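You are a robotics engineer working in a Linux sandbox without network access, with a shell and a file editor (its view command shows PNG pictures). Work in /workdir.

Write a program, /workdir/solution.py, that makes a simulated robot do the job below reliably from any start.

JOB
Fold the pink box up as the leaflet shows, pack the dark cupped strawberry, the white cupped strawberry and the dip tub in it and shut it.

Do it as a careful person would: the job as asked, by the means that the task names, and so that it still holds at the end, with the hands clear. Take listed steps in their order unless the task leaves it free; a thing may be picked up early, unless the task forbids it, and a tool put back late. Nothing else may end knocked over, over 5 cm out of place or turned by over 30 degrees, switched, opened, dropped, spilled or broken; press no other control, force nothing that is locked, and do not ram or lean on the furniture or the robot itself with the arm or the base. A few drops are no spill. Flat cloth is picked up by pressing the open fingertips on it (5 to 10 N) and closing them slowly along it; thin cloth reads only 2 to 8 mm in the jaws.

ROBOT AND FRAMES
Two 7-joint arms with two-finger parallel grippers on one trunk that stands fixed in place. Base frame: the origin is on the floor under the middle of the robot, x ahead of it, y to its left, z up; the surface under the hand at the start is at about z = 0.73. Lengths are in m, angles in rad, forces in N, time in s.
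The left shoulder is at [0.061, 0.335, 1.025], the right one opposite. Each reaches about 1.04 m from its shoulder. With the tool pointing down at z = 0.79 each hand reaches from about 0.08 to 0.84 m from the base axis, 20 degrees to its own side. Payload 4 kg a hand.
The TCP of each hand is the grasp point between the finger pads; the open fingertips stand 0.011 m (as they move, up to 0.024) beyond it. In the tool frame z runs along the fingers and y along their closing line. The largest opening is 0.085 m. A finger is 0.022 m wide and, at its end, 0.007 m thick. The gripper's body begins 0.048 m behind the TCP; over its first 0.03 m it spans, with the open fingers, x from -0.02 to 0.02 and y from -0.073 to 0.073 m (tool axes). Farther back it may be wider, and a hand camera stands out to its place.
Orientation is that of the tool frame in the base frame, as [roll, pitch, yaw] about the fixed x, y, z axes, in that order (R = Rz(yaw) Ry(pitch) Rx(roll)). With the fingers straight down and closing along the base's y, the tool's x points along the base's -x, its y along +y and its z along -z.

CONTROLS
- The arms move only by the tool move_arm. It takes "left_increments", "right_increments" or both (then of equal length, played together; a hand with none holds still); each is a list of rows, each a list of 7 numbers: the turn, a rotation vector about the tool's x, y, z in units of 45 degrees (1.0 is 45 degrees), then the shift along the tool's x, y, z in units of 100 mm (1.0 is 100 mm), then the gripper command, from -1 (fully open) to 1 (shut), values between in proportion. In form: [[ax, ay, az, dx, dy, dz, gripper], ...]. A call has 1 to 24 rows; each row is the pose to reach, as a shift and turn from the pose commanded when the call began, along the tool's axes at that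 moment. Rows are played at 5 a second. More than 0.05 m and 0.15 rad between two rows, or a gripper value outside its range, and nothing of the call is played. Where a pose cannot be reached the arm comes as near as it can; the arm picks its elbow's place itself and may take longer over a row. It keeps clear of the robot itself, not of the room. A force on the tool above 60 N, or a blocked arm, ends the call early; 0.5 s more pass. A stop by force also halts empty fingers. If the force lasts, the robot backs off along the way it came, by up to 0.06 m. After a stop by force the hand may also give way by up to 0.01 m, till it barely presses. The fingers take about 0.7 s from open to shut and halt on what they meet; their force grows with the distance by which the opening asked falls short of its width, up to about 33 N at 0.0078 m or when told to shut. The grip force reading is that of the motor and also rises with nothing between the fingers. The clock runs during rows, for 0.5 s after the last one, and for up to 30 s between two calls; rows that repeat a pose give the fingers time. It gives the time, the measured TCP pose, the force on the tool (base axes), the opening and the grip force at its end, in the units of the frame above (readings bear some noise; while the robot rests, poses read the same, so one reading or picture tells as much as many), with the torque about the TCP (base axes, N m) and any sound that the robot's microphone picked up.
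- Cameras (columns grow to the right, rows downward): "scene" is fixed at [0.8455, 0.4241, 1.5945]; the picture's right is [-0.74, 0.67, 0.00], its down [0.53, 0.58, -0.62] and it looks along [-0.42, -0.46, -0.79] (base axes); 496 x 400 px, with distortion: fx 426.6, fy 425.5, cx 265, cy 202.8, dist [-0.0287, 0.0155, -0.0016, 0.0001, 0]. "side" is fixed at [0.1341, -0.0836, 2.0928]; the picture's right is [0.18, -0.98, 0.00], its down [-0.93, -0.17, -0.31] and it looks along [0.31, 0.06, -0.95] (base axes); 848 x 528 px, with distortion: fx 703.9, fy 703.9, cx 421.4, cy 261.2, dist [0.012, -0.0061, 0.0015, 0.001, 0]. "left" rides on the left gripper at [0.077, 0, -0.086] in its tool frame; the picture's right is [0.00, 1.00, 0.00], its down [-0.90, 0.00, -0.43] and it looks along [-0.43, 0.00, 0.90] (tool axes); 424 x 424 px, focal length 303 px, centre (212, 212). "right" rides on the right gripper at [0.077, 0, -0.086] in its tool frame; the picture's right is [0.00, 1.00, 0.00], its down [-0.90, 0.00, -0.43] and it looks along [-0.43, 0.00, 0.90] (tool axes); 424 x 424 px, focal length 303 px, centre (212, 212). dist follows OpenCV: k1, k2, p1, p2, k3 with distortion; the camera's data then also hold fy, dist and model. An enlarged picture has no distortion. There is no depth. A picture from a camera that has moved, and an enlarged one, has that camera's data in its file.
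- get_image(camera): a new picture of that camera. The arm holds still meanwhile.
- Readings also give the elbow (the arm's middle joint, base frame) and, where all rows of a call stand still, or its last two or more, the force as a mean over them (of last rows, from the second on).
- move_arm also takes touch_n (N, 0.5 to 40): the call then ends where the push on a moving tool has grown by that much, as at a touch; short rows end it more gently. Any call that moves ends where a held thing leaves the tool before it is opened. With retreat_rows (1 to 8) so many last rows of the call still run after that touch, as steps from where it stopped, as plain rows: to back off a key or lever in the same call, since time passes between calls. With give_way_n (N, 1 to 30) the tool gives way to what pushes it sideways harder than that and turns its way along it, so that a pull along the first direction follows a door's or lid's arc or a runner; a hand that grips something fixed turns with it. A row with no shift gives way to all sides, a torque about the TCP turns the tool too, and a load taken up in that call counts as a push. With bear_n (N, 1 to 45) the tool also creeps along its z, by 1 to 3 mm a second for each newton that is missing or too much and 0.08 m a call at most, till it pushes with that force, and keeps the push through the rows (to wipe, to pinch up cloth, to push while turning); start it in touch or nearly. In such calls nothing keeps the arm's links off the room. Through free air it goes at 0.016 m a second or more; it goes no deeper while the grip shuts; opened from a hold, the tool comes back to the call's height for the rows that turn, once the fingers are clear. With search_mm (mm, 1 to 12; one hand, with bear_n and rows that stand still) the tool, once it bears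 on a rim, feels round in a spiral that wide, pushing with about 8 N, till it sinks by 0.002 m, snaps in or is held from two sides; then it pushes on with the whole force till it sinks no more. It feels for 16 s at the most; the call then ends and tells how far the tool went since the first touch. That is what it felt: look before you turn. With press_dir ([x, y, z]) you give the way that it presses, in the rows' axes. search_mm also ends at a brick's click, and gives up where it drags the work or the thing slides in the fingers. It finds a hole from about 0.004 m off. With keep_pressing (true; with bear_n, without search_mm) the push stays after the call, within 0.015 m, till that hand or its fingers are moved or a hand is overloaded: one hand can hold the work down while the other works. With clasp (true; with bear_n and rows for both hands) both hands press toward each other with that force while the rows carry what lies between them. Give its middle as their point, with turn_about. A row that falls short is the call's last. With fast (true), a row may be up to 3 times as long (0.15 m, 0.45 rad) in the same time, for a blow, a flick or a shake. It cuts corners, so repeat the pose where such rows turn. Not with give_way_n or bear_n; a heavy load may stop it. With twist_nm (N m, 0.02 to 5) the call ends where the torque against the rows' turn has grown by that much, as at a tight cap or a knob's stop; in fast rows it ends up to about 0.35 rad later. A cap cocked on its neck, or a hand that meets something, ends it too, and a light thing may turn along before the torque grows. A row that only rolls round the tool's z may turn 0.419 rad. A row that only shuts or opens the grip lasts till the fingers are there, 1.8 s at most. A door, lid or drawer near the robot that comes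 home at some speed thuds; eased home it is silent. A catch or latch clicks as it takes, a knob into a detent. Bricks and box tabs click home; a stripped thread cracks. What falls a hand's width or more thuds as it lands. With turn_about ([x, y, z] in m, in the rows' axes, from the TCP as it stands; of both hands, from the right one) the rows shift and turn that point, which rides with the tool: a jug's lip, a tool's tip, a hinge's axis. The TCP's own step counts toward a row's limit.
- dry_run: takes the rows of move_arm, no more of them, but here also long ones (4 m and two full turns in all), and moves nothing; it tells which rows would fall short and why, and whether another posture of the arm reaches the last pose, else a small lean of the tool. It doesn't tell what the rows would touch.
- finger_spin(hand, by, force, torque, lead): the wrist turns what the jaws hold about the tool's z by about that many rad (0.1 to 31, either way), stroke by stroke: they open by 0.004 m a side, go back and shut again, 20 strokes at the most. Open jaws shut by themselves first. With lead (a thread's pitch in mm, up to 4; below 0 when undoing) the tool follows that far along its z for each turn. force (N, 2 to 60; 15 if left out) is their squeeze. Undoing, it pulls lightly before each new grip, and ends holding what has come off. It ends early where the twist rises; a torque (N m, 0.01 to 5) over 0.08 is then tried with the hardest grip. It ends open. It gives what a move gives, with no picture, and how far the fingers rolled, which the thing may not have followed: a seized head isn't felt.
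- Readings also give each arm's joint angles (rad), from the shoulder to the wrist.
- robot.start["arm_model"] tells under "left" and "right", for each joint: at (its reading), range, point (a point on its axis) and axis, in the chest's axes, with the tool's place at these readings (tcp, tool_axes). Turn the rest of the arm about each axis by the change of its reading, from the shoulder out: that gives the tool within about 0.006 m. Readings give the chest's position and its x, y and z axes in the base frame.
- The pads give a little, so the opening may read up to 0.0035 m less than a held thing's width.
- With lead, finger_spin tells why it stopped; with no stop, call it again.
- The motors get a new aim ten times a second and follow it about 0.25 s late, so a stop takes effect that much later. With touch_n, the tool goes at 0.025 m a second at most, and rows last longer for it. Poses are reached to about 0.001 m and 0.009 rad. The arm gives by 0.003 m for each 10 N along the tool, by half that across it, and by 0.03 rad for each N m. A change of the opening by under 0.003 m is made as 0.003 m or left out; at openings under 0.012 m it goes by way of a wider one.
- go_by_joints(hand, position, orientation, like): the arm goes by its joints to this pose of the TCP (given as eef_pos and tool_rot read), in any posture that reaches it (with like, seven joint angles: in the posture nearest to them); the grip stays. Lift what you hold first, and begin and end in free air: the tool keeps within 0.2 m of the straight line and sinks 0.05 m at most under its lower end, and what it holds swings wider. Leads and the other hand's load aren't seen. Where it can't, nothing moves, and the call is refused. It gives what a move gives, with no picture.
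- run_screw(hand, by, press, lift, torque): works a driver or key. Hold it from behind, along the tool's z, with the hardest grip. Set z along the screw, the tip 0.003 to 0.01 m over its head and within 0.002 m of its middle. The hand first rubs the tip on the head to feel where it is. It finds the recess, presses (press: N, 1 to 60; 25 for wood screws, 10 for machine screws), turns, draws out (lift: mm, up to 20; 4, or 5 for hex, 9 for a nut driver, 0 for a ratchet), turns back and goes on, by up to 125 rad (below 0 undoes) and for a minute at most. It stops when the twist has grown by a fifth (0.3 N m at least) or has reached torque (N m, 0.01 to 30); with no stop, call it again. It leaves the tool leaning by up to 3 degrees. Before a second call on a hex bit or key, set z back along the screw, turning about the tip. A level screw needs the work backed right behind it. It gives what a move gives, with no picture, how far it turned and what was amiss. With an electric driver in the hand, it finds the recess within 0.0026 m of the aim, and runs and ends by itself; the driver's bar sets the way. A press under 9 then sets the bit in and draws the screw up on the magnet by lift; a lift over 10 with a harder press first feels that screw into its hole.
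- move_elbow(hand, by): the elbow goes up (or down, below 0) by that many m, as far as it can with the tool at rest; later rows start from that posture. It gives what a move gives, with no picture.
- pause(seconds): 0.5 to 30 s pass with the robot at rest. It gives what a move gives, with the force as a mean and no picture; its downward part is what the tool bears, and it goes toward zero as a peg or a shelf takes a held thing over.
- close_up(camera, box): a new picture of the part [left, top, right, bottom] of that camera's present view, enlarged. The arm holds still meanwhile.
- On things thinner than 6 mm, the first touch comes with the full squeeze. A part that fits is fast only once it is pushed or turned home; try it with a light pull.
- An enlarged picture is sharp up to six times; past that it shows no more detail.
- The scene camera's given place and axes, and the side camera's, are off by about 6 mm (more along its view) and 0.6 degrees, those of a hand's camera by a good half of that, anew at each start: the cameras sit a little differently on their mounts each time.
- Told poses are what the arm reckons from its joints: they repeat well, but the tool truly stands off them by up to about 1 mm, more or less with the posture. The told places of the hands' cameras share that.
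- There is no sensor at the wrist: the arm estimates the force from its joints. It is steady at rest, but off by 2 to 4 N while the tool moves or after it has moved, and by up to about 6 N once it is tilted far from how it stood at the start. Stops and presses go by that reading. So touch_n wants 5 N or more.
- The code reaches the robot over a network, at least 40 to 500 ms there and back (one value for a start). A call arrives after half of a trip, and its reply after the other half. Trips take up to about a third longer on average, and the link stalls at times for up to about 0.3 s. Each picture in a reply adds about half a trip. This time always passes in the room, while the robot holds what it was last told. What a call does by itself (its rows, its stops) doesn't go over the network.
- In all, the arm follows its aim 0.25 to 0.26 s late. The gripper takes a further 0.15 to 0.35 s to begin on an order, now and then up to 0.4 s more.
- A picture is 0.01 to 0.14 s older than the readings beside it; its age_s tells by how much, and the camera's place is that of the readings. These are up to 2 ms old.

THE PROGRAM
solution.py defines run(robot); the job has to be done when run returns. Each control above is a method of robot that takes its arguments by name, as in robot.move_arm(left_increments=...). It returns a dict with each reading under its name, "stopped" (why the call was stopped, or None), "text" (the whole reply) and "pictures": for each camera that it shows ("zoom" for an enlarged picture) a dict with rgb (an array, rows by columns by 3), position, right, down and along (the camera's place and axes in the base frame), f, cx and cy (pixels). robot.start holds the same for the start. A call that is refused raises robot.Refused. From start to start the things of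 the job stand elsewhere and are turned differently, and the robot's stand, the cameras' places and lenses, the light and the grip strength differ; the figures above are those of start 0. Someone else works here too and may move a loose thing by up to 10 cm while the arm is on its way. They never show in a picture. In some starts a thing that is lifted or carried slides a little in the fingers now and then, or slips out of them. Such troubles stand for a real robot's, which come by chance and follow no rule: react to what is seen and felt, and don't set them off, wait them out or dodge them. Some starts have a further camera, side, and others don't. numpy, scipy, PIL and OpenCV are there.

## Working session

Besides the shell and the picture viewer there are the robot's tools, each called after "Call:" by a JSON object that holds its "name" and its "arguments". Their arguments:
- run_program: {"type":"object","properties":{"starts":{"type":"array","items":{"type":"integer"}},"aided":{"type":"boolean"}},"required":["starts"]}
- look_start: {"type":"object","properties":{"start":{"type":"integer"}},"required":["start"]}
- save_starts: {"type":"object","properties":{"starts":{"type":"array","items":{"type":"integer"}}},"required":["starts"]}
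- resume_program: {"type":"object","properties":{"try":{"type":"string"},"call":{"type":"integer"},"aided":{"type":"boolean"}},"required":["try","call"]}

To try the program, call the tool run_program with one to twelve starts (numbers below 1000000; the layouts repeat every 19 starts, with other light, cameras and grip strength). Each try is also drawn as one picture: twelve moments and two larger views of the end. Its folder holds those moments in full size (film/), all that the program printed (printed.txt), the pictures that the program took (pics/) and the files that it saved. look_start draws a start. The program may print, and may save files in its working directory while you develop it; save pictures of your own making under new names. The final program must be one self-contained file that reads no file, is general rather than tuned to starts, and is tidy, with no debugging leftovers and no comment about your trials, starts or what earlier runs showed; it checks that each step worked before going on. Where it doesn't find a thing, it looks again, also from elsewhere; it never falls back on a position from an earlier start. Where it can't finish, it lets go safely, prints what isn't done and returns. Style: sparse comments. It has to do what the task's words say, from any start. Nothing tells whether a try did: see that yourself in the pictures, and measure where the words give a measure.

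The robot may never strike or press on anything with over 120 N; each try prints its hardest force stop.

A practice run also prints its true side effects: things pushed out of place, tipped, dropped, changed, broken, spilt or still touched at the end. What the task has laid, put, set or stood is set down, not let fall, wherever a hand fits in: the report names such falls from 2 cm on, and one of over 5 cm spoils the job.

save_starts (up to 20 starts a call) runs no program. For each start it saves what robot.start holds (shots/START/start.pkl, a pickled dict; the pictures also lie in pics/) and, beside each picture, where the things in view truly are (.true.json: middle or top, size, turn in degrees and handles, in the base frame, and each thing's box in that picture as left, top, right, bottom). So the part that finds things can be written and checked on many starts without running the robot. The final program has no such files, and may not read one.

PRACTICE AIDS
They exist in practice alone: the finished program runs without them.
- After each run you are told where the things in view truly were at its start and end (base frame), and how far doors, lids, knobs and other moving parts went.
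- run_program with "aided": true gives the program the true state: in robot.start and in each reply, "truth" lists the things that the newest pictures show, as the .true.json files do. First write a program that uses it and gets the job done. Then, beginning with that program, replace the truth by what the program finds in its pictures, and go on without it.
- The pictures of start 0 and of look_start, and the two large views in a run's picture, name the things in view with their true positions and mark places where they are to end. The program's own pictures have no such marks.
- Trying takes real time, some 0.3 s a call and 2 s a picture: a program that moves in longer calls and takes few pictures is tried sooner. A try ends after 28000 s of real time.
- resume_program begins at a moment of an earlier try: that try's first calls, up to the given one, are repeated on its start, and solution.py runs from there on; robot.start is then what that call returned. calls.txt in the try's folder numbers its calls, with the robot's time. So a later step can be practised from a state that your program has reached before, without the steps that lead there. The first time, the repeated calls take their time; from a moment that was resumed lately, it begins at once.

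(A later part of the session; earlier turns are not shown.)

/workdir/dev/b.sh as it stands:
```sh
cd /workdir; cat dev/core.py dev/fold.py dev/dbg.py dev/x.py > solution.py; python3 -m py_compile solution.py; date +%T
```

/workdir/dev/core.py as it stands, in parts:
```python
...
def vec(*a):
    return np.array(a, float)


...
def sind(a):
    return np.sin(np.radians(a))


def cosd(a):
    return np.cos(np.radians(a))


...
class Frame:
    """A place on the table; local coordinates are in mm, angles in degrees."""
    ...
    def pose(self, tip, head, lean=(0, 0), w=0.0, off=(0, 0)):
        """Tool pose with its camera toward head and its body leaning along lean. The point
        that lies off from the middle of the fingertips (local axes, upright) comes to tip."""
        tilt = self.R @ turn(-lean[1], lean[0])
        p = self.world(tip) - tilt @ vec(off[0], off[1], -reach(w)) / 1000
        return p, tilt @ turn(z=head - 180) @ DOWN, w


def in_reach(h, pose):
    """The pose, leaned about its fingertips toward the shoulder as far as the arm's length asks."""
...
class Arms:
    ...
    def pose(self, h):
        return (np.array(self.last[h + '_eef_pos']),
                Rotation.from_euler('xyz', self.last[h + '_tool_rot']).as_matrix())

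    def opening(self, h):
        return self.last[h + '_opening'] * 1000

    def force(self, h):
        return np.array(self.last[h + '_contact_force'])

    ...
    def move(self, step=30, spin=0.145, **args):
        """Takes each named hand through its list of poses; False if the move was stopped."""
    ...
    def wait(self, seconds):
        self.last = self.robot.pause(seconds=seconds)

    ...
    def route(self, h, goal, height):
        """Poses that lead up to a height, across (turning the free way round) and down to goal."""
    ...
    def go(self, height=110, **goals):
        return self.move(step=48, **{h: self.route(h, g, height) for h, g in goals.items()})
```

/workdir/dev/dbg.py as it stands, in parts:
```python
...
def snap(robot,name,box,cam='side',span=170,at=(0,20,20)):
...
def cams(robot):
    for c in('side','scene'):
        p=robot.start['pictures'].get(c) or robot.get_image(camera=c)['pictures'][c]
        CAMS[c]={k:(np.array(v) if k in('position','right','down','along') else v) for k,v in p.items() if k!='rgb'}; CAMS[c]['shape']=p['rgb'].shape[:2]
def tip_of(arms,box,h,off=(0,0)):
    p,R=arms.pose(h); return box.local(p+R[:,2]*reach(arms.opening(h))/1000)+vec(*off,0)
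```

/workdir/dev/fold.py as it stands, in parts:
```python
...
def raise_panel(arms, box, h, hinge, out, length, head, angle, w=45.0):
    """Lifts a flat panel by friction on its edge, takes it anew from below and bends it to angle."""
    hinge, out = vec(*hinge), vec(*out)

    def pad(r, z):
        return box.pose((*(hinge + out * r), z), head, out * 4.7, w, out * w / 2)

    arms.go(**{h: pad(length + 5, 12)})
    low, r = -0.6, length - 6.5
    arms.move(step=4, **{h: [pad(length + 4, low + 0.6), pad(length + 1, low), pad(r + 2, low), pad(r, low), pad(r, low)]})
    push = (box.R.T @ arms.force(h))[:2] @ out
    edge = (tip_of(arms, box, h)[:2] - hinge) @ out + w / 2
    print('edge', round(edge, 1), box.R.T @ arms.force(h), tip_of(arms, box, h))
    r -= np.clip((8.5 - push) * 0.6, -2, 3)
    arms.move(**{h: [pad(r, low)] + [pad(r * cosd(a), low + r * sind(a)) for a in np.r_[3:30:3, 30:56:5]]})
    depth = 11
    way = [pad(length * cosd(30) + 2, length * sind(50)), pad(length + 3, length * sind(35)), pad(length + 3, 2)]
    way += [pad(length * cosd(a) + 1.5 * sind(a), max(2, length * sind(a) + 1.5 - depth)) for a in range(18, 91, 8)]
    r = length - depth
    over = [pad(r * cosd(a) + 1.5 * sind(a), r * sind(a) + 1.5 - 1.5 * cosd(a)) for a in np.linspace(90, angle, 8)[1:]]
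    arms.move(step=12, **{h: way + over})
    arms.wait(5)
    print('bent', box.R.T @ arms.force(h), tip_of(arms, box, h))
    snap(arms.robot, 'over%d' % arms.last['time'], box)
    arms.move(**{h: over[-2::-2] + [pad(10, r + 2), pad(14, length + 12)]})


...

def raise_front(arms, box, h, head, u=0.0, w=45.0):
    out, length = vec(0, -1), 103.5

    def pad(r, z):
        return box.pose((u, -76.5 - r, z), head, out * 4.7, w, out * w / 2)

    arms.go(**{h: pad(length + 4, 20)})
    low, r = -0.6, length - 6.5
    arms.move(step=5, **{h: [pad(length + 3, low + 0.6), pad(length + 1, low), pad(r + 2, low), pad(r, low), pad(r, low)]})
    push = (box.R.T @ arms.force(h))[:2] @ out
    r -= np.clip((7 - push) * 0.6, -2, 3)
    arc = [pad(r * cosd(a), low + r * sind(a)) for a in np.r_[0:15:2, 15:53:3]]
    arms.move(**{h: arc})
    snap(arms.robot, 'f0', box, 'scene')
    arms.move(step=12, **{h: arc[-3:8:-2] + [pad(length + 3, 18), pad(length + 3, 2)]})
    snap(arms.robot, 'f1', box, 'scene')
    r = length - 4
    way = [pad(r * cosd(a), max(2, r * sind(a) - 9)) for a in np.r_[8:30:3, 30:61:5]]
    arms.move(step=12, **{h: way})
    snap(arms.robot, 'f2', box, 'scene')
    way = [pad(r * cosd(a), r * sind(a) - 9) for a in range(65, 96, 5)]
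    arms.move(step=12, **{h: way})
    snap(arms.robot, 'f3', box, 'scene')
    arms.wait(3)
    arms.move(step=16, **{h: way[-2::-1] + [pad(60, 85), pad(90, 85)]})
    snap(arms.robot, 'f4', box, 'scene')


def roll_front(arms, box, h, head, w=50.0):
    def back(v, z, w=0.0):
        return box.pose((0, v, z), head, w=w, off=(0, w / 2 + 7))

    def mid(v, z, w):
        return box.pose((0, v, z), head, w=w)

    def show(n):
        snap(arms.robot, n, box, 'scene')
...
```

Call:
{"name": "resume_program", "arguments": {"try": "022_start0", "call": 43, "aided": true}}

```text
start 0: the program ran to its end; ended at 184 s after 48 calls; force stops 0; side effects: berry box is still touched; picture: runs/026_start0/film.png
truly, at the start (base frame, m): pink box middle [0.491, 0.044, 0.731], turned 12.0 degrees; dark cupped strawberry middle [0.613, -0.218, 0.752], turned 55.0 degrees; pink box inside top [0.491, 0.045, 0.733], turned 12.0 degrees; white cupped strawberry middle [0.573, -0.275, 0.752], turned 55.0 degrees; dip tub middle [0.533, -0.333, 0.749], turned -35.0 degrees; pink box back wall middle [0.47, 0.143, 0.731], turned to -0.0 degrees (shut 90.0, open 0.0); pink box left back ear middle [0.357, 0.118, 0.731], turned to 0.0 degrees (shut 90.0, open 0.0); pink box left side middle [0.377, 0.02, 0.731], turned to -0.0 degrees (shut 90.0, open 0.0); pink box lid middle [0.45, 0.237, 0.731], turned to 0.0 degrees (shut 90.0, open 0.0); pink box right back ear middle [0.584, 0.166, 0.731], turned to 0.0 degrees (shut 90.0, open 0.0); pink box left lid wing middle [0.346, 0.218, 0.731], turned to 0.0 degrees (shut 90.0, open 0.0); pink box right side middle [0.605, 0.068, 0.731], turned to 0.0 degrees (shut 90.0, open 0.0); pink box front wall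 middle [0.512, -0.055, 0.731], turned to -0.0 degrees (shut 90.0, open 0.0); order tray middle [0.573, -0.276, 0.735], turned -35.0 degrees; pink box left front ear middle [0.399, -0.08, 0.731], turned to -0.0 degrees (shut 90.0, open 0.0); pink box right lid wing middle [0.553, 0.262, 0.731], turned to 0.0 degrees (shut 90.0, open 0.0)
truly, at the end (base frame, m): pink box middle [0.49, 0.043, 0.731], turned 12.0 degrees; dark cupped strawberry middle [0.613, -0.218, 0.752], turned 55.0 degrees; pink box inside top [0.49, 0.045, 0.733], turned 12.0 degrees; white cupped strawberry middle [0.573, -0.275, 0.752], turned 55.0 degrees; dip tub middle [0.533, -0.333, 0.749], turned -35.0 degrees; pink box front wall middle [0.51, -0.056, 0.732], turned to -0.0 degrees (shut 90.0, open 0.0); pink box back wall middle [0.47, 0.142, 0.731], turned to 0.3 degrees (shut 90.0, open 0.0); pink box right front ear middle [0.568, -0.015, 0.759], turned to 90.5 degrees (shut 90.0, open 0.0); pink box left front ear middle [0.44, -0.041, 0.76], turned to 90.7 degrees (shut 90.0, open 0.0); pink box right back ear middle [0.54, 0.128, 0.758], turned to 90.0 degrees (shut 90.0, open 0.0); pink box wall top middle [0.516, -0.083, 0.732], turned to -0.0 degrees (shut 90.0, open 0.0); pink box left back ear middle [0.409, 0.102, 0.76], turned to 88.8 degrees (shut 90.0, open 0.0); pink box inner wall middle [0.522, -0.11, 0.732], turned to -0.0 degrees (shut 90.0, open 0.0); pink box right side middle [0.582, 0.062, 0.756], turned to 84.8 degrees (shut 90.0, open 0.0); pink box left side middle [0.397, 0.024, 0.756], turned to 81.5 degrees (shut 90.0, open 0.0); pink box lid middle [0.45, 0.236, 0.732], turned to -0.2 degrees (shut 90.0, open 0.0)
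truly, parts that move: pink box back wall turns from 90 (shut) to 0 (open) degrees: -0 at the start, -0 to 0.3 on the way, 0.3 at the end; pink box left back ear turns from 90 (shut) to 0 (open) degrees: 0 at the start, 0 to 88.9 on the way, 88.8 at the end; pink box left side turns from 90 (shut) to 0 (open) degrees: -0 at the start, -0 to 82.6 on the way, 81.5 at the end; pink box lid turns from 90 (shut) to 0 (open) degrees: 0 at the start, -0.2 to 0 on the way, -0.2 at the end; pink box right back ear turns from 90 (shut) to 0 (open) degrees: 0 at the start, 0 to 90.1 on the way, 90 at the end; pink box left lid wing turns from 90 (shut) to 0 (open) degrees: 0 at the start, 0 to 0 on the way, 0 at the end; pink box right side turns from 90 (shut) to 0 (open) degrees: 0 at the start, 0 to 85.8 on the way, 84.8 at the end; pink box front wall turns from 90 (shut) to 0 (open) degrees: -0 at the start, -0 to 0.1 on the way, -0 at the end
hold [-1.9  0.7 52.3] [ 0.9 32.7  6.7]
c lbe=89 lfe=91 ls=82 rbe=90 rfe=90 rs=85 box [-1.8 -0.5] -0.3 [0]
d lbe=89 lfe=91 ls=82 rbe=90 rfe=90 rs=85 box [-1.8 -0.5] -0.3 [0]
f0 lbe=89 lfe=91 ls=82 rbe=90 rfe=90 rs=85 box [-1.8 -0.5] -0.3 [0]
f1 lbe=89 lfe=91 ls=82 rbe=90 rfe=90 rs=85 box [-1.8 -0.5] -0.3 [0]
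f2 lbe=89 lfe=91 ls=82 rbe=90 rfe=90 rs=85 box [-1.6 -0.5] -0.3 [0]
f3 lbe=89 lfe=91 ls=82 rbe=90 rfe=90 rs=85 box [-1.6 -0.5] -0.3 [0]
f4 lbe=89 lfe=91 ls=82 rbe=90 rfe=90 rs=85 box [-1.5 -0.6] -0.4 [0]
g0 lbe=89 lfe=91 ls=82 rbe=90 rfe=90 rs=85 box [-1.5 -0.6] -0.4 [0]
[-0.6  0.7  0.6] [ -1.5 -44.4  69.8] 0.0 25.5
g1 lbe=89 lfe=91 ls=82 rbe=90 rfe=90 rs=85 box [-1.5 -0.6] -0.4 [0]
[ 0.7  1.1 -0.5] [ -1.7 -38.7  53.6] 0.0 25.3
g2 lbe=89 lfe=91 ls=82 rbe=90 rfe=90 rs=85 box [-1.5 -0.6] -0.4 [0]
[-0.2  1.2  2.1] [ -1.7 -38.9  45.6] 0.0 25.4
g3 lbe=89 lfe=91 ls=82 rbe=90 rfe=90 rs=85 box [-1.5 -0.6] -0.4 [0]
[-0.1  1.5 -0.8] [ -1.9 -41.1  35.6] 0.0 25.4
g4 lbe=89 lfe=91 ls=82 rbe=90 rfe=90 rs=85 box [-1.3 -0.6] -0.5 [0]
[ 0.2  1.1 -0.2] [ -1.6 -48.   26.9] 0.0 24.9
g5 lbe=89 lfe=91 ls=82 rbe=90 rfe=90 rs=85 box [-1.3 -0.6] -0.5 [0]
[0.9 1.3 0.6] [ -2.3 -57.7  18.2] 0.0 25.4
g6 lbe=89 lfe=91 ls=82 rbe=90 rfe=90 rs=85 box [-1.3 -0.6] -0.5 [0]
[-0.6  2.1 -0.5] [ -3.3 -66.2  16.3] 0.0 25.3
```

```bash
cd /workdir && python3 - <<'E'
s=open('dev/core.py').read()
s=s.replace("""        return self.move(step=48, **{h: self.route(h, g, height) for h, g in goals.items()})""",
"""        done = self.move(step=48, **{h: self.route(h, g, height) for h, g in goals.items()})
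        for h in goals:
            if np.linalg.norm(self.pose(h)[0] - self.aim[h][0]) > 0.0018:
                print('trim', h, (self.pose(h)[0] - self.aim[h][0]) * 1000)
                self.wait(0.5)
                self.aim[h] = (self.pose(h)[0], *self.aim[h][1:])
        return done""")
open('dev/core.py','w').write(s)
s=open('dev/fold.py').read()
s=s.replace("low, r = -0.6,","low, r = -1.3,")
s=s.replace("""    snap(arms.robot, 'f0', box, 'scene')
""","").replace("""    snap(arms.robot, 'f2', box, 'scene')
""","")
s=s.replace("arms.move(step=12, **{h: arc[-3:8:-2] + [pad(length + 3, 18), pad(length + 3, 2)]})","arms.wait(1)\n    arms.move(step=12, **{h: [pad(length * cosd(40) + 8, length * sind(45)), pad(length + 4, 40), pad(length + 4, 2)]})")
open('dev/fold.py','w').write(s)
E
cat > dev/x.py <<'E'

def run(robot):
    cams(robot)
    arms=Arms(robot); box=snap(robot,'c',Frame(0.4912,0.044,12))
    raise_front(arms,box,'right',360)
    roll_front(arms,box,'right',360)
E
sh dev/b.sh; grep -n close_up runs/026_start0/calls.txt | tr '\n' ';'
```

```text
00:45:26
1:1 0.1 s close_up;14:14 34.5 s close_up;26:26 64.8 s close_up;28:28 66.8 s close_up;35:35 79.2 s close_up;41:41 94.9 s close_up;43:43 98.0 s close_up;62:62 141.5 s close_up;63:63 141.9 s close_up;67:67 153.4 s close_up;69:69 156.2 s close_up;71:71 160.0 s close_up;73:73 162.2 s close_up;76:76 168.5 s close_up;79:79 175.0 s close_up;81:81 176.3 s close_up;83:83 177.7 s close_up;85:85 178.9 s close_up;87:87 180.8 s close_up;89:89 182.7 s close_up;91:91 183.9 s close_up;
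```

Call:
{"name": "resume_program", "arguments": {"try": "026_start0", "call": 63, "aided": true}}

```text
start 0: the program ran to its end; ended at 186 s after 30 calls; force stops 0; side effects: berry box is still touched; picture: runs/027_start0/film.png
truly, at the start (base frame, m): pink box middle [0.491, 0.044, 0.731], turned 12.0 degrees; dark cupped strawberry middle [0.613, -0.218, 0.752], turned 55.0 degrees; pink box inside top [0.491, 0.045, 0.733], turned 12.0 degrees; white cupped strawberry middle [0.573, -0.275, 0.752], turned 55.0 degrees; dip tub middle [0.533, -0.333, 0.749], turned -35.0 degrees; pink box back wall middle [0.47, 0.143, 0.731], turned to -0.0 degrees (shut 90.0, open 0.0); pink box left back ear middle [0.357, 0.118, 0.731], turned to 0.0 degrees (shut 90.0, open 0.0); pink box left side middle [0.377, 0.02, 0.731], turned to -0.0 degrees (shut 90.0, open 0.0); pink box lid middle [0.45, 0.237, 0.731], turned to 0.0 degrees (shut 90.0, open 0.0); pink box right back ear middle [0.584, 0.166, 0.731], turned to 0.0 degrees (shut 90.0, open 0.0); pink box left lid wing middle [0.346, 0.218, 0.731], turned to 0.0 degrees (shut 90.0, open 0.0); pink box right side middle [0.605, 0.068, 0.731], turned to 0.0 degrees (shut 90.0, open 0.0); pink box front wall middle [0.512, -0.055, 0.731], turned to -0.0 degrees (shut 90.0, open 0.0); order tray middle [0.573, -0.276, 0.735], turned -35.0 degrees; pink box left front ear middle [0.399, -0.08, 0.731], turned to -0.0 degrees (shut 90.0, open 0.0); pink box right lid wing middle [0.553, 0.262, 0.731], turned to 0.0 degrees (shut 90.0, open 0.0)
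truly, at the end (base frame, m): pink box middle [0.49, 0.043, 0.731], turned 12.0 degrees; dark cupped strawberry middle [0.613, -0.218, 0.752], turned 55.0 degrees; pink box inside top [0.49, 0.045, 0.733], turned 12.0 degrees; white cupped strawberry middle [0.573, -0.275, 0.752], turned 55.0 degrees; dip tub middle [0.533, -0.333, 0.749], turned -35.0 degrees; pink box front wall middle [0.51, -0.056, 0.733], turned to 3.1 degrees (shut 90.0, open 0.0); pink box back wall middle [0.47, 0.142, 0.731], turned to 0.3 degrees (shut 90.0, open 0.0); pink box right front ear middle [0.568, -0.015, 0.759], turned to 90.5 degrees (shut 90.0, open 0.0); pink box left front ear middle [0.44, -0.041, 0.76], turned to 90.7 degrees (shut 90.0, open 0.0); pink box right back ear middle [0.54, 0.128, 0.758], turned to 90.0 degrees (shut 90.0, open 0.0); pink box wall top middle [0.516, -0.083, 0.734], turned to -1.4 degrees (shut 90.0, open 0.0); pink box left back ear middle [0.409, 0.102, 0.76], turned to 88.8 degrees (shut 90.0, open 0.0); pink box inner wall middle [0.522, -0.11, 0.735], turned to -1.0 degrees (shut 90.0, open 0.0); pink box right side middle [0.582, 0.062, 0.756], turned to 84.8 degrees (shut 90.0, open 0.0); pink box left side middle [0.397, 0.024, 0.756], turned to 81.5 degrees (shut 90.0, open 0.0); pink box lid middle [0.45, 0.236, 0.732], turned to -0.2 degrees (shut 90.0, open 0.0)
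truly, parts that move: pink box back wall turns from 90 (shut) to 0 (open) degrees: -0 at the start, -0 to 0.3 on the way, 0.3 at the end; pink box left back ear turns from 90 (shut) to 0 (open) degrees: 0 at the start, 0 to 88.9 on the way, 88.8 at the end; pink box left side turns from 90 (shut) to 0 (open) degrees: -0 at the start, -0 to 82.6 on the way, 81.5 at the end; pink box lid turns from 90 (shut) to 0 (open) degrees: 0 at the start, -0.2 to 0 on the way, -0.2 at the end; pink box right back ear turns from 90 (shut) to 0 (open) degrees: 0 at the start, 0 to 90.1 on the way, 90 at the end; pink box left lid wing turns from 90 (shut) to 0 (open) degrees: 0 at the start, 0 to 0 on the way, 0 at the end; pink box right side turns from 90 (shut) to 0 (open) degrees: 0 at the start, 0 to 85.8 on the way, 84.8 at the end; pink box front wall turns from 90 (shut) to 0 (open) degrees: -0 at the start, -0 to 3.2 on the way, 3.1 at the end
c lbe=89 lfe=91 ls=82 rbe=90 rfe=90 rs=85 box [-1.8 -0.5] -0.3 [0]
f1 fw=3 lbe=89 lfe=91 ls=82 rbe=90 rfe=90 rs=85 box [0. 0.] 0.0 [0]
f3 fw=3 lbe=89 lfe=91 ls=82 rbe=90 rfe=90 rs=85 box [ 0.2 -0. ] 0.0 [0]
f4 fw=3 lbe=89 lfe=91 ls=82 rbe=90 rfe=90 rs=85 box [ 0.3 -0.1] -0.1 [0]
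g0 fw=3 lbe=89 lfe=91 ls=82 rbe=90 rfe=90 rs=85 box [ 0.3 -0.1] -0.1 [0]
[ 0.1  1.3 -0.4] [ -0.1 -45.9  69.5] 0.0 25.2
g1 fw=3 lbe=89 lfe=91 ls=82 rbe=90 rfe=90 rs=85 box [ 0.4 -0.1] -0.2 [0]
[ 0.4  1.  -1.1] [  0.2 -40.   53.2] 0.0 25.3
g2 fw=3 lbe=89 lfe=91 ls=82 rbe=90 rfe=90 rs=85 box [ 0.4 -0.1] -0.2 [0]
[ 1.1  0.9 -0.2] [  0.  -40.1  45. ] 0.0 25.5
g3 fw=3 lbe=89 lfe=91 ls=82 rbe=90 rfe=90 rs=85 box [ 0.4 -0.1] -0.2 [0]
[0.5 0.9 0.7] [  0.5 -41.9  35. ] 0.0 25.2
g4 fw=3 lbe=89 lfe=91 ls=82 rbe=90 rfe=90 rs=85 box [ 0.4 -0.1] -0.2 [0]
[0.3 1.3 0. ] [ -0.2 -48.1  24.9] 0.0 25.4
g5 fw=3 lbe=89 lfe=91 ls=82 rbe=90 rfe=90 rs=85 box [ 0.4 -0.1] -0.2 [0]
[1.  0.6 0.7] [  0.6 -57.9  16.7] 0.0 25.3
g6 fw=3 lbe=89 lfe=91 ls=82 rbe=90 rfe=90 rs=85 box [ 0.4 -0.1] -0.2 [0]
[ 0.4  0.9 -0.5] [  0.7 -67.   15.4] 0.0 24.4
```

```bash
cd /workdir && cat > dev/x.py <<'E'

def run(robot):
    cams(robot)
    arms=Arms(robot); box=snap(robot,'c',Frame(0.4912,0.044,12)); h='right'; w=45; head=360
    out, length = vec(0, -1), 103.5
    def pad(r, z): return box.pose((0, -76.5 - r, z), head, out * 4.7, w, out * w / 2)
    def show(n):
        t=tip_of(arms,box,h); print(n,box.R.T@arms.force(h),'r %.1f z %.1f'%(-76.5-t[1]+22.4,t[2]-1.84), round(arms.opening(h),1))
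    arms.go(**{h: pad(length + 4, 20)}); show('hover')
    low, r = -1.3, length - 6.5
    arms.move(step=5, **{h: [pad(length + 3, low + 0.6)]}); show('down')
    arms.move(step=5, **{h: [pad(length + 1, low), pad(r + 2, low), pad(r, low), pad(r, low)]}); show('in')
    push = (box.R.T @ arms.force(h))[:2] @ out
    r -= np.clip((7 - push) * 0.6, -2, 3)
    for a in (0,1,2,3,4,6):
        arms.move(**{h:[pad(r * cosd(a), low + r * sind(a))]}); show(a); snap(robot,'s%d'%a,box,'scene')
E
sh dev/b.sh
```

```text
00:48:30
```

Call:
{"name": "resume_program", "arguments": {"try": "026_start0", "call": 63, "aided": true}}

```text
start 0: the program ran to its end; ended at 155 s after 18 calls; force stops 0; side effects: berry box is still touched; berry box inner is still touched; picture: runs/028_start0/film.png
truly, at the start (base frame, m): pink box middle [0.491, 0.044, 0.731], turned 12.0 degrees; dark cupped strawberry middle [0.613, -0.218, 0.752], turned 55.0 degrees; pink box inside top [0.491, 0.045, 0.733], turned 12.0 degrees; white cupped strawberry middle [0.573, -0.275, 0.752], turned 55.0 degrees; dip tub middle [0.533, -0.333, 0.749], turned -35.0 degrees; pink box back wall middle [0.47, 0.143, 0.731], turned to -0.0 degrees (shut 90.0, open 0.0); pink box left back ear middle [0.357, 0.118, 0.731], turned to 0.0 degrees (shut 90.0, open 0.0); pink box left side middle [0.377, 0.02, 0.731], turned to -0.0 degrees (shut 90.0, open 0.0); pink box lid middle [0.45, 0.237, 0.731], turned to 0.0 degrees (shut 90.0, open 0.0); pink box right back ear middle [0.584, 0.166, 0.731], turned to 0.0 degrees (shut 90.0, open 0.0); pink box left lid wing middle [0.346, 0.218, 0.731], turned to 0.0 degrees (shut 90.0, open 0.0); pink box right side middle [0.605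, 0.068, 0.731], turned to 0.0 degrees (shut 90.0, open 0.0); pink box front wall middle [0.512, -0.055, 0.731], turned to -0.0 degrees (shut 90.0, open 0.0); order tray middle [0.573, -0.276, 0.735], turned -35.0 degrees; pink box left front ear middle [0.399, -0.08, 0.731], turned to -0.0 degrees (shut 90.0, open 0.0); pink box right lid wing middle [0.553, 0.262, 0.731], turned to 0.0 degrees (shut 90.0, open 0.0)
truly, at the end (base frame, m): pink box middle [0.49, 0.043, 0.731], turned 12.0 degrees; dark cupped strawberry middle [0.613, -0.218, 0.752], turned 55.0 degrees; pink box inside top [0.49, 0.045, 0.733], turned 12.0 degrees; white cupped strawberry middle [0.573, -0.275, 0.752], turned 55.0 degrees; dip tub middle [0.533, -0.333, 0.749], turned -35.0 degrees; pink box inner wall middle [0.522, -0.11, 0.737], turned to 2.5 degrees (shut 90.0, open 0.0); pink box wall top middle [0.516, -0.083, 0.734], turned to 2.7 degrees (shut 90.0, open 0.0); pink box front wall middle [0.51, -0.056, 0.732], turned to 2.3 degrees (shut 90.0, open 0.0); pink box back wall middle [0.469, 0.143, 0.731], turned to 0.3 degrees (shut 90.0, open 0.0); pink box right back ear middle [0.54, 0.129, 0.758], turned to 90.0 degrees (shut 90.0, open 0.0); pink box left back ear middle [0.408, 0.102, 0.76], turned to 88.8 degrees (shut 90.0, open 0.0); pink box right side middle [0.582, 0.062, 0.756], turned to 84.8 degrees (shut 90.0, open 0.0); pink box right front ear middle [0.568, -0.015, 0.759], turned to 90.5 degrees (shut 90.0, open 0.0); pink box left side middle [0.397, 0.024, 0.756], turned to 81.5 degrees (shut 90.0, open 0.0); pink box left front ear middle [0.44, -0.041, 0.76], turned to 90.7 degrees (shut 90.0, open 0.0); pink box lid middle [0.45, 0.237, 0.732], turned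 to -0.2 degrees (shut 90.0, open 0.0)
truly, parts that move: pink box back wall turns from 90 (shut) to 0 (open) degrees: -0 at the start, -0 to 0.3 on the way, 0.3 at the end; pink box left back ear turns from 90 (shut) to 0 (open) degrees: 0 at the start, 0 to 88.8 on the way, 88.8 at the end; pink box left side turns from 90 (shut) to 0 (open) degrees: -0 at the start, -0 to 81.5 on the way, 81.5 at the end; pink box lid turns from 90 (shut) to 0 (open) degrees: 0 at the start, -0.2 to 0 on the way, -0.2 at the end; pink box right back ear turns from 90 (shut) to 0 (open) degrees: 0 at the start, 0 to 90 on the way, 90 at the end; pink box left lid wing turns from 90 (shut) to 0 (open) degrees: 0 at the start, 0 to 0 on the way, 0 at the end; pink box right side turns from 90 (shut) to 0 (open) degrees: 0 at the start, 0 to 84.8 on the way, 84.8 at the end; pink box front wall turns from 90 (shut) to 0 (open) degrees: -0 at the start, -0 to 2.3 on the way, 2.3 at the end
c lbe=89 lfe=91 ls=82 rbe=90 rfe=90 rs=85 box [-1.8 -0.5] -0.3 [0]
hover [-0.6  0.   0. ] r 107.0 z 20.8 45.1
down [-0.3  3.   0.9] r 106.1 z 0.1 45.1
in [-2.5 -4.5  3. ] r 102.4 z -0.2 46.4
0 [-1.6 -6.1  2.8] r 102.3 z -0.2 46.4
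s0 lbe=89 lfe=91 ls=82 rbe=90 rfe=90 rs=85 box [0. 0.] 0.0 [0]
1 [-1.5 -7.2  0.1] r 102.2 z 0.0 46.4
s1 lbe=89 lfe=91 ls=82 rbe=90 rfe=90 rs=85 box [0. 0.] 0.0 [0]
2 [ 0.7 -7.  -0.6] r 101.8 z 1.8 46.4
s2 lbe=89 lfe=91 ls=82 rbe=90 rfe=90 rs=85 box [0. 0.] 0.0 [0]
3 [ 0.3 -7.   0.8] r 102.0 z 3.4 46.4
s3 lbe=89 lfe=91 ls=82 rbe=90 rfe=90 rs=85 box [0. 0.] 0.0 [0]
4 [-0.4 -5.8  0.8] r 101.9 z 5.1 46.4
s4 fw=2 lbe=89 lfe=91 ls=82 rbe=90 rfe=90 rs=85 box [0. 0.] 0.0 [0]
6 [-1.3 -8.1 -0.8] r 101.3 z 8.2 46.4
s6 fw=2 iw=2 lbe=89 lfe=91 ls=82 rbe=90 rfe=90 rs=85 wt=3 box [0. 0.] 0.0 [0]
```

```bash
cd /workdir
python3 - <<'E'
s=open('dev/fold.py').read()
a=s.index('def raise_front'); b=s.index('def roll_front')
s=s[:a]+'''def raise_front(arms, box, h, head, u=0.0):
    out, length, low = vec(0, -1), 103.5, -1.3

    def pad(r, z, tilt, w=82.0):
        return box.pose((u, -76.5 - r, z + 7 * sind(tilt) - 0.6), head, out * tilt, w, out * w / 2)

    def arc(top, overlap, tilt, push=5.0):
        way = [pad(edge + 4, low + 0.6, tilt), pad(edge + 1, low, tilt), pad(edge - push, low, tilt)]
        for a in np.r_[0:15:2, 15:top + 1:4]:
            r = edge - push * np.interp(a, (40, 85), (1, 0))
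            way.append(pad(r * cosd(a), low + max(0, r * sind(a) - overlap), tilt, np.interp(a, (50, 85), (82, 45))))
        return way

    arms.go(**{h: pad(length + 4, 20, 3.5)})
    arms.move(step=5, **{h: [pad(length + 3, low + 0.6, 3.5), pad(length + 1, low, 3.5)] + [pad(length - 5, low, 3.5)] * 2})
    edge = -76.5 - tip_of(arms, box, h)[1] + 41
    print('edge', edge, box.R.T @ arms.force(h), tip_of(arms, box, h))
    arms.move(step=8, **{h: arc(15, 0, 3.5)[2:] + [pad(edge + 4, 24, 6)]})
    snap(arms.robot, 'f1', box, 'scene')
    arms.move(step=8, **{h: arc(47, 1, 6)})
    snap(arms.robot, 'f2', box, 'scene')
    arms.move(step=16, **{h: [pad(edge * cosd(35) + 6, 66, 8), pad(edge + 4, 35, 8), pad(edge + 4, 10, 8)]})
    snap(arms.robot, 'f3', box, 'scene')
    way = arc(91, 10, 8)
    arms.move(step=10, **{h: way})
    snap(arms.robot, 'f4', box, 'scene')
    arms.wait(2)
    arms.move(step=16, **{h: [pad(r, z, 8, 45) for r, z in ((30, 92), (60, 88), (90, 88))]})
    snap(arms.robot, 'f5', box, 'scene')


'''+s[b:]
open('dev/fold.py','w').write(s)
E
cat > dev/x.py <<'E'

def run(robot):
    cams(robot)
    arms=Arms(robot); box=snap(robot,'c',Frame(0.4912,0.044,12))
    raise_front(arms,box,'right',360)
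    roll_front(arms,box,'right',360)
E
sh dev/b.sh
```

```text
00:51:05
```

Call:
{"name": "resume_program", "arguments": {"try": "026_start0", "call": 63, "aided": true}}

```text
start 0: the program ran to its end; ended at 184 s after 26 calls; force stops 0; side effects: berry box is still touched; berry box inner is still touched; picture: runs/029_start0/film.png
truly, at the start (base frame, m): pink box middle [0.491, 0.044, 0.731], turned 12.0 degrees; dark cupped strawberry middle [0.613, -0.218, 0.752], turned 55.0 degrees; pink box inside top [0.491, 0.045, 0.733], turned 12.0 degrees; white cupped strawberry middle [0.573, -0.275, 0.752], turned 55.0 degrees; dip tub middle [0.533, -0.333, 0.749], turned -35.0 degrees; pink box back wall middle [0.47, 0.143, 0.731], turned to -0.0 degrees (shut 90.0, open 0.0); pink box left back ear middle [0.357, 0.118, 0.731], turned to 0.0 degrees (shut 90.0, open 0.0); pink box left side middle [0.377, 0.02, 0.731], turned to -0.0 degrees (shut 90.0, open 0.0); pink box lid middle [0.45, 0.237, 0.731], turned to 0.0 degrees (shut 90.0, open 0.0); pink box right back ear middle [0.584, 0.166, 0.731], turned to 0.0 degrees (shut 90.0, open 0.0); pink box left lid wing middle [0.346, 0.218, 0.731], turned to 0.0 degrees (shut 90.0, open 0.0); pink box right side middle [0.605, 0.068, 0.731], turned to 0.0 degrees (shut 90.0, open 0.0); pink box front wall middle [0.512, -0.055, 0.731], turned to -0.0 degrees (shut 90.0, open 0.0); order tray middle [0.573, -0.276, 0.735], turned -35.0 degrees; pink box left front ear middle [0.399, -0.08, 0.731], turned to -0.0 degrees (shut 90.0, open 0.0); pink box right lid wing middle [0.553, 0.262, 0.731], turned to 0.0 degrees (shut 90.0, open 0.0)
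truly, at the end (base frame, m): pink box middle [0.49, 0.044, 0.731], turned 12.0 degrees; dark cupped strawberry middle [0.613, -0.218, 0.752], turned 55.0 degrees; pink box inside top [0.49, 0.045, 0.733], turned 12.0 degrees; white cupped strawberry middle [0.573, -0.275, 0.752], turned 55.0 degrees; dip tub middle [0.533, -0.333, 0.749], turned -35.0 degrees; pink box inner wall middle [0.499, -0.001, 0.782], turned to 46.7 degrees (shut 90.0, open 0.0); pink box wall top middle [0.505, -0.027, 0.783], turned to 46.9 degrees (shut 90.0, open 0.0); pink box front wall middle [0.505, -0.031, 0.756], turned to 92.2 degrees (shut 90.0, open 0.0); pink box back wall middle [0.47, 0.143, 0.731], turned to 0.3 degrees (shut 90.0, open 0.0); pink box right back ear middle [0.541, 0.129, 0.759], turned to 90.0 degrees (shut 90.0, open 0.0); pink box left back ear middle [0.409, 0.102, 0.759], turned to 88.8 degrees (shut 90.0, open 0.0); pink box right front ear middle [0.569, -0.002, 0.759], turned to 114.9 degrees (shut 90.0, open 0.0); pink box left front ear middle [0.438, -0.033, 0.759], turned to 106.6 degrees (shut 90.0, open 0.0); pink box right side middle [0.582, 0.063, 0.756], turned to 83.9 degrees (shut 90.0, open 0.0); pink box left side middle [0.397, 0.024, 0.756], turned to 83.2 degrees (shut 90.0, open 0.0); pink box lid middle [0.45, 0.237, 0.732], turned to -0.3 degrees (shut 90.0, open 0.0)
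truly, parts that move: pink box back wall turns from 90 (shut) to 0 (open) degrees: -0 at the start, -0 to 0.3 on the way, 0.3 at the end; pink box left back ear turns from 90 (shut) to 0 (open) degrees: 0 at the start, 0 to 88.8 on the way, 88.8 at the end; pink box left side turns from 90 (shut) to 0 (open) degrees: -0 at the start, -0 to 83.2 on the way, 83.2 at the end; pink box lid turns from 90 (shut) to 0 (open) degrees: 0 at the start, -0.3 to 0 on the way, -0.3 at the end; pink box right back ear turns from 90 (shut) to 0 (open) degrees: 0 at the start, 0 to 90 on the way, 90 at the end; pink box left lid wing turns from 90 (shut) to 0 (open) degrees: 0 at the start, 0 to 0 on the way, 0 at the end; pink box right side turns from 90 (shut) to 0 (open) degrees: 0 at the start, 0 to 84.8 on the way, 83.9 at the end; pink box front wall turns from 90 (shut) to 0 (open) degrees: -0 at the start, -0 to 92.7 on the way, 92.2 at the end
c lbe=89 lfe=91 ls=82 rbe=90 rfe=90 rs=85 box [-1.8 -0.5] -0.3 [0]
edge 102.59934239279883 [-0.7 -4.9  0.2] [   0.9 -138.1    2.7]
f1 lbe=89 lfe=91 ls=82 rbe=90 rfe=90 rs=85 box [0. 0.] 0.0 [0]
f2 fw=6 lbe=89 lfe=91 ls=82 rbe=90 rfe=90 rs=85 box [0. 0.] 0.0 [0]
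f3 fw=6 lbe=89 lfe=91 ls=82 rbe=90 rfe=90 rs=85 box [0. 0.] 0.0 [0]
f4 fw=87 iw=6 lbe=89 lfe=91 ls=82 rbe=90 rfe=90 rs=85 wt=6 box [0. 0.] 0.0 [0]
f5 fw=46 lbe=89 lfe=91 ls=82 rbe=90 rfe=90 rs=85 box [ 0.3 -0.1] -0.1 [0]
g0 fw=93 iw=13 lbe=89 lfe=107 ls=81 rbe=90 rfe=122 rs=84 wt=46 box [ 0.3 -0.1] -0.1 [0]
[ 0.4 -4.1  2. ] [  0.7 -47.9  70. ] 0.0 26.0
g1 fw=93 iw=24 lbe=89 lfe=108 ls=82 rbe=90 rfe=123 rs=84 wt=55 box [ 0.3 -0.1] -0.1 [0]
[-2.9 -5.9 10.9] [  0.8 -42.2  58.5] 0.0 22.5
g2 fw=92 iw=39 lbe=89 lfe=107 ls=82 rbe=90 rfe=119 rs=84 wt=50 box [ 0.3 -0.1] -0.1 [0]
[-5.7 -6.1 17.7] [  0.8 -42.2  54.5] 0.0 22.9
g3 fw=92 iw=47 lbe=89 lfe=107 ls=83 rbe=90 rfe=115 rs=84 wt=47 box [0.4 0.4] -0.2 [0]
[-8.6 -6.3 31.3] [  0.7 -42.8  52.4] 0.0 23.1
```

```bash
cd /workdir
python3 - <<'E'
s=open('dev/fold.py').read()
s=s.replace("arc(15, 0, 3.5)[2:] + [pad(edge + 4, 24, 6)]","arc(35, 0, 3.5)[2:] + [pad(edge + 4, 45, 6), pad(edge + 4, 12, 6)]")
s=s.replace("def raise_front",'''def nudge_side(arms, box, h, su, v, head):
    def at(u, z):
        return in_reach(h, box.pose((su * u, v, z), head))

    arms.go(70, **{h: at(116, 60)})
    arms.move(step=10, **{h: [at(116, 34), at(101, 34), at(96, 34), at(96, 34), at(96, 34), at(110, 36), at(112, 62)]})


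def raise_front''')
open('dev/fold.py','w').write(s)
E
cat > dev/x.py <<'E'

def run(robot):
    cams(robot)
    arms=Arms(robot); box=snap(robot,'c',Frame(0.4912,0.044,12))
    nudge_side(arms,box,'right',-1,-50,270)
    nudge_side(arms,box,'right',1,-50,270)
    snap(robot,'d',box)
    raise_front(arms,box,'right',360)
    roll_front(arms,box,'right',360)
E
sh dev/b.sh
```

```text
00:53:35
```

Call:
{"name": "resume_program", "arguments": {"try": "026_start0", "call": 63, "aided": true}}

```text
start 0: the program ran to its end; ended at 199 s after 37 calls; force stops 0; side effects: berry box is still touched; berry box inner is still touched; picture: runs/030_start0/film.png
truly, at the start (base frame, m): pink box middle [0.491, 0.044, 0.731], turned 12.0 degrees; dark cupped strawberry middle [0.613, -0.218, 0.752], turned 55.0 degrees; pink box inside top [0.491, 0.045, 0.733], turned 12.0 degrees; white cupped strawberry middle [0.573, -0.275, 0.752], turned 55.0 degrees; dip tub middle [0.533, -0.333, 0.749], turned -35.0 degrees; pink box back wall middle [0.47, 0.143, 0.731], turned to -0.0 degrees (shut 90.0, open 0.0); pink box left back ear middle [0.357, 0.118, 0.731], turned to 0.0 degrees (shut 90.0, open 0.0); pink box left side middle [0.377, 0.02, 0.731], turned to -0.0 degrees (shut 90.0, open 0.0); pink box lid middle [0.45, 0.237, 0.731], turned to 0.0 degrees (shut 90.0, open 0.0); pink box right back ear middle [0.584, 0.166, 0.731], turned to 0.0 degrees (shut 90.0, open 0.0); pink box left lid wing middle [0.346, 0.218, 0.731], turned to 0.0 degrees (shut 90.0, open 0.0); pink box right side middle [0.605, 0.068, 0.731], turned to 0.0 degrees (shut 90.0, open 0.0); pink box front wall middle [0.512, -0.055, 0.731], turned to -0.0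 degrees (shut 90.0, open 0.0); order tray middle [0.573, -0.276, 0.735], turned -35.0 degrees; pink box left front ear middle [0.399, -0.08, 0.731], turned to -0.0 degrees (shut 90.0, open 0.0); pink box right lid wing middle [0.553, 0.262, 0.731], turned to 0.0 degrees (shut 90.0, open 0.0)
truly, at the end (base frame, m): pink box middle [0.49, 0.043, 0.731], turned 11.0 degrees; dark cupped strawberry middle [0.613, -0.218, 0.752], turned 55.0 degrees; pink box inside top [0.489, 0.045, 0.733], turned 11.0 degrees; white cupped strawberry middle [0.573, -0.275, 0.752], turned 55.0 degrees; dip tub middle [0.533, -0.333, 0.749], turned -35.0 degrees; pink box inner wall middle [0.502, -0.017, 0.757], turned to 61.2 degrees (shut 90.0, open 0.0); pink box wall top middle [0.504, -0.03, 0.78], turned to 97.6 degrees (shut 90.0, open 0.0); pink box front wall middle [0.505, -0.033, 0.756], turned to 88.7 degrees (shut 90.0, open 0.0); pink box back wall middle [0.47, 0.142, 0.731], turned to 0.3 degrees (shut 90.0, open 0.0); pink box right back ear middle [0.537, 0.127, 0.755], turned to 90.0 degrees (shut 90.0, open 0.0); pink box left front ear middle [0.443, -0.041, 0.756], turned to 89.5 degrees (shut 90.0, open 0.0); pink box left back ear middle [0.412, 0.103, 0.756], turned to 88.8 degrees (shut 90.0, open 0.0); pink box right side middle [0.579, 0.061, 0.756], turned to 91.5 degrees (shut 90.0, open 0.0); pink box left side middle [0.4, 0.025, 0.756], turned to 90.1 degrees (shut 90.0, open 0.0); pink box lid middle [0.451, 0.236, 0.732], turned to -0.3 degrees (shut 90.0, open 0.0); pink box right lid wing middle [0.554, 0.26, 0.732], turned to -0.0 degrees (shut 90.0, open 0.0)
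truly, parts that move: pink box back wall turns from 90 (shut) to 0 (open) degrees: -0 at the start, -0 to 0.3 on the way, 0.3 at the end; pink box left back ear turns from 90 (shut) to 0 (open) degrees: 0 at the start, 0 to 88.8 on the way, 88.8 at the end; pink box left side turns from 90 (shut) to 0 (open) degrees: -0 at the start, -0 to 90.1 on the way, 90.1 at the end; pink box lid turns from 90 (shut) to 0 (open) degrees: 0 at the start, -0.3 to 0 on the way, -0.3 at the end; pink box right back ear turns from 90 (shut) to 0 (open) degrees: 0 at the start, 0 to 90 on the way, 90 at the end; pink box left lid wing turns from 90 (shut) to 0 (open) degrees: 0 at the start, 0 to 0 on the way, 0 at the end; pink box right side turns from 90 (shut) to 0 (open) degrees: 0 at the start, 0 to 91.9 on the way, 91.5 at the end; pink box front wall turns from 90 (shut) to 0 (open) degrees: -0 at the start, -0 to 90.6 on the way, 88.7 at the end
c lbe=89 lfe=91 ls=82 rbe=90 rfe=90 rs=85 box [-1.8 -0.5] -0.3 [0]
d lbe=89 lfe=91 ls=90 rbe=90 rfe=90 rs=92 box [-0.3 -0.1] -0.2 [0]
edge 102.59870726625479 [ 0.8 -6.6  0.8] [   0.7 -138.1    2.2]
f1 fw=3 lbe=89 lfe=91 ls=90 rbe=90 rfe=90 rs=92 box [-0.1 -0.2] -0.3 [0]
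f2 fw=36 iw=11 lbe=89 lfe=91 ls=90 rbe=90 rfe=90 rs=92 wt=12 box [-0.1 -0.2] -0.3 [0]
f3 fw=11 lbe=89 lfe=91 ls=90 rbe=90 rfe=90 rs=92 box [-0.1 -0.2] -0.3 [0]
f4 fw=87 iw=6 lbe=89 lfe=91 ls=90 rbe=90 rfe=90 rs=92 wt=7 box [-0.1 -0.2] -0.3 [0]
f5 fw=46 lbe=89 lfe=91 ls=90 rbe=90 rfe=90 rs=92 box [ 0.  -0.2] -0.3 [0]
g0 fw=91 iw=13 lbe=89 lfe=92 ls=90 rbe=90 rfe=92 rs=92 wt=48 box [ 0.  -0.2] -0.3 [0]
[ 1.8 -1.9  1.9] [  0.9 -47.3  70.7] 0.0 24.7
g1 fw=90 iw=16 lbe=89 lfe=91 ls=89 rbe=90 rfe=91 rs=92 wt=69 box [ 0.  -0.2] -0.3 [0]
[-1.  -0.6  4.1] [  0.7 -39.7  56.3] 0.0 24.8
g2 fw=90 iw=27 lbe=89 lfe=91 ls=89 rbe=90 rfe=90 rs=92 wt=72 box [ 0.  -0.2] -0.3 [0]
[-1.5 -1.5  6.5] [  0.9 -39.4  48.7] 0.0 24.8
g3 fw=90 iw=25 lbe=89 lfe=91 ls=89 rbe=90 rfe=90 rs=92 wt=90 box [ 0.  -0.2] -0.3 [0]
[0.5 1.  4.6] [  1.  -39.1  38.1] 0.0 24.4
g4 fw=90 iw=33 lbe=89 lfe=90 ls=90 rbe=90 rfe=90 rs=92 wt=99 box [ 0.  -0.2] -0.3 [0]
[0.  3.6 6.7] [  1.1 -43.1  30. ] 0.0 25.2
g5 fw=90 iw=58 lbe=89 lfe=90 ls=90 rbe=90 rfe=90 rs=92 wt=98 box [ 0.  -0.2] -0.3 [0]
[-0.9  8.1  7. ] [  1.6 -49.   22.6] 0.0 25.4
g6 fw=89 iw=61 lbe=89 lfe=90 ls=90 rbe=90 rfe=90 rs=92 wt=98 box [ 0.  -0.2] -0.3 [0]
[ 0.3 19.1  8.7] [  1.4 -50.8  22.6] 0.0 25.0
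```

```bash
cd /workdir
python3 - <<'E'
s=open('dev/fold.py').read()
s=s[:s.index('def roll_front')]
s+='''def roll_front(arms, box, h, head):
    def at(v, z, w=0.0):
        return box.pose((0, v, z), head, w=w, off=(0, w / 2))

    def show(n):
        snap(arms.robot, n, box, 'scene')
        print(box.R.T @ arms.force(h), tip_of(arms, box, h), round(arms.opening(h), 1), arms.last[h + '_gripper_force'])

    arms.move(step=16, **{h: [at(-179, 90), at(-179, 52)]})
    way = [at(-85 - 103.5 * cosd(a), max(52, 103.5 * sind(a) - 19)) for a in range(35, 91, 5)]
    way += [at(-85 + 45 * sind(a), 56 + 29 * cosd(a)) for a in range(10, 91, 10)]
    arms.move(step=16, **{h: way})
    show('g0')
    arms.move(step=3, **{h: [at(-40, 56, 48)]})
    show('g1')
    arms.move(step=4, **{h: [at(-41, 42, 48), at(-43, 32, 44)]})
    show('g2')
    arms.move(step=2, **{h: [at(-47, 25, 35), at(-52, 24, 28)]})
    show('g3')
    arms.move(step=1.5, **{h: [at(-60, 28, 18)]})
    show('g4')
    arms.move(step=1.5, **{h: [at(-70, 30, 6)]})
    show('g5')
    arms.move(**{h: [at(-73, 30, 0)]})
    show('g6')
    arms.move(**{h: [at(-58, 30, 30)]})
    arms.move(**{h: [at(-58, 90, 30)]})
    show('g7')
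'''
open('dev/fold.py','w').write(s)
E
cat > dev/x.py <<'E'

def run(robot):
    cams(robot)
    arms=Arms(robot); box=snap(robot,'c',Frame(0.4912,0.044,12))
    roll_front(arms,box,'right',360)
E
sh dev/b.sh; grep -n close_up runs/030_start0/calls.txt | tail -14| tr '\n' ';'
```

```text
00:56:37
66:66 142.2 s close_up;71:71 152.5 s close_up;75:75 164.6 s close_up;77:77 169.6 s close_up;79:79 171.7 s close_up;82:82 180.0 s close_up;85:85 184.7 s close_up;88:88 191.4 s close_up;90:90 192.6 s close_up;92:92 193.8 s close_up;94:94 194.9 s close_up;96:96 196.1 s close_up;98:98 197.3 s close_up;100:100 198.5 s close_up;
```

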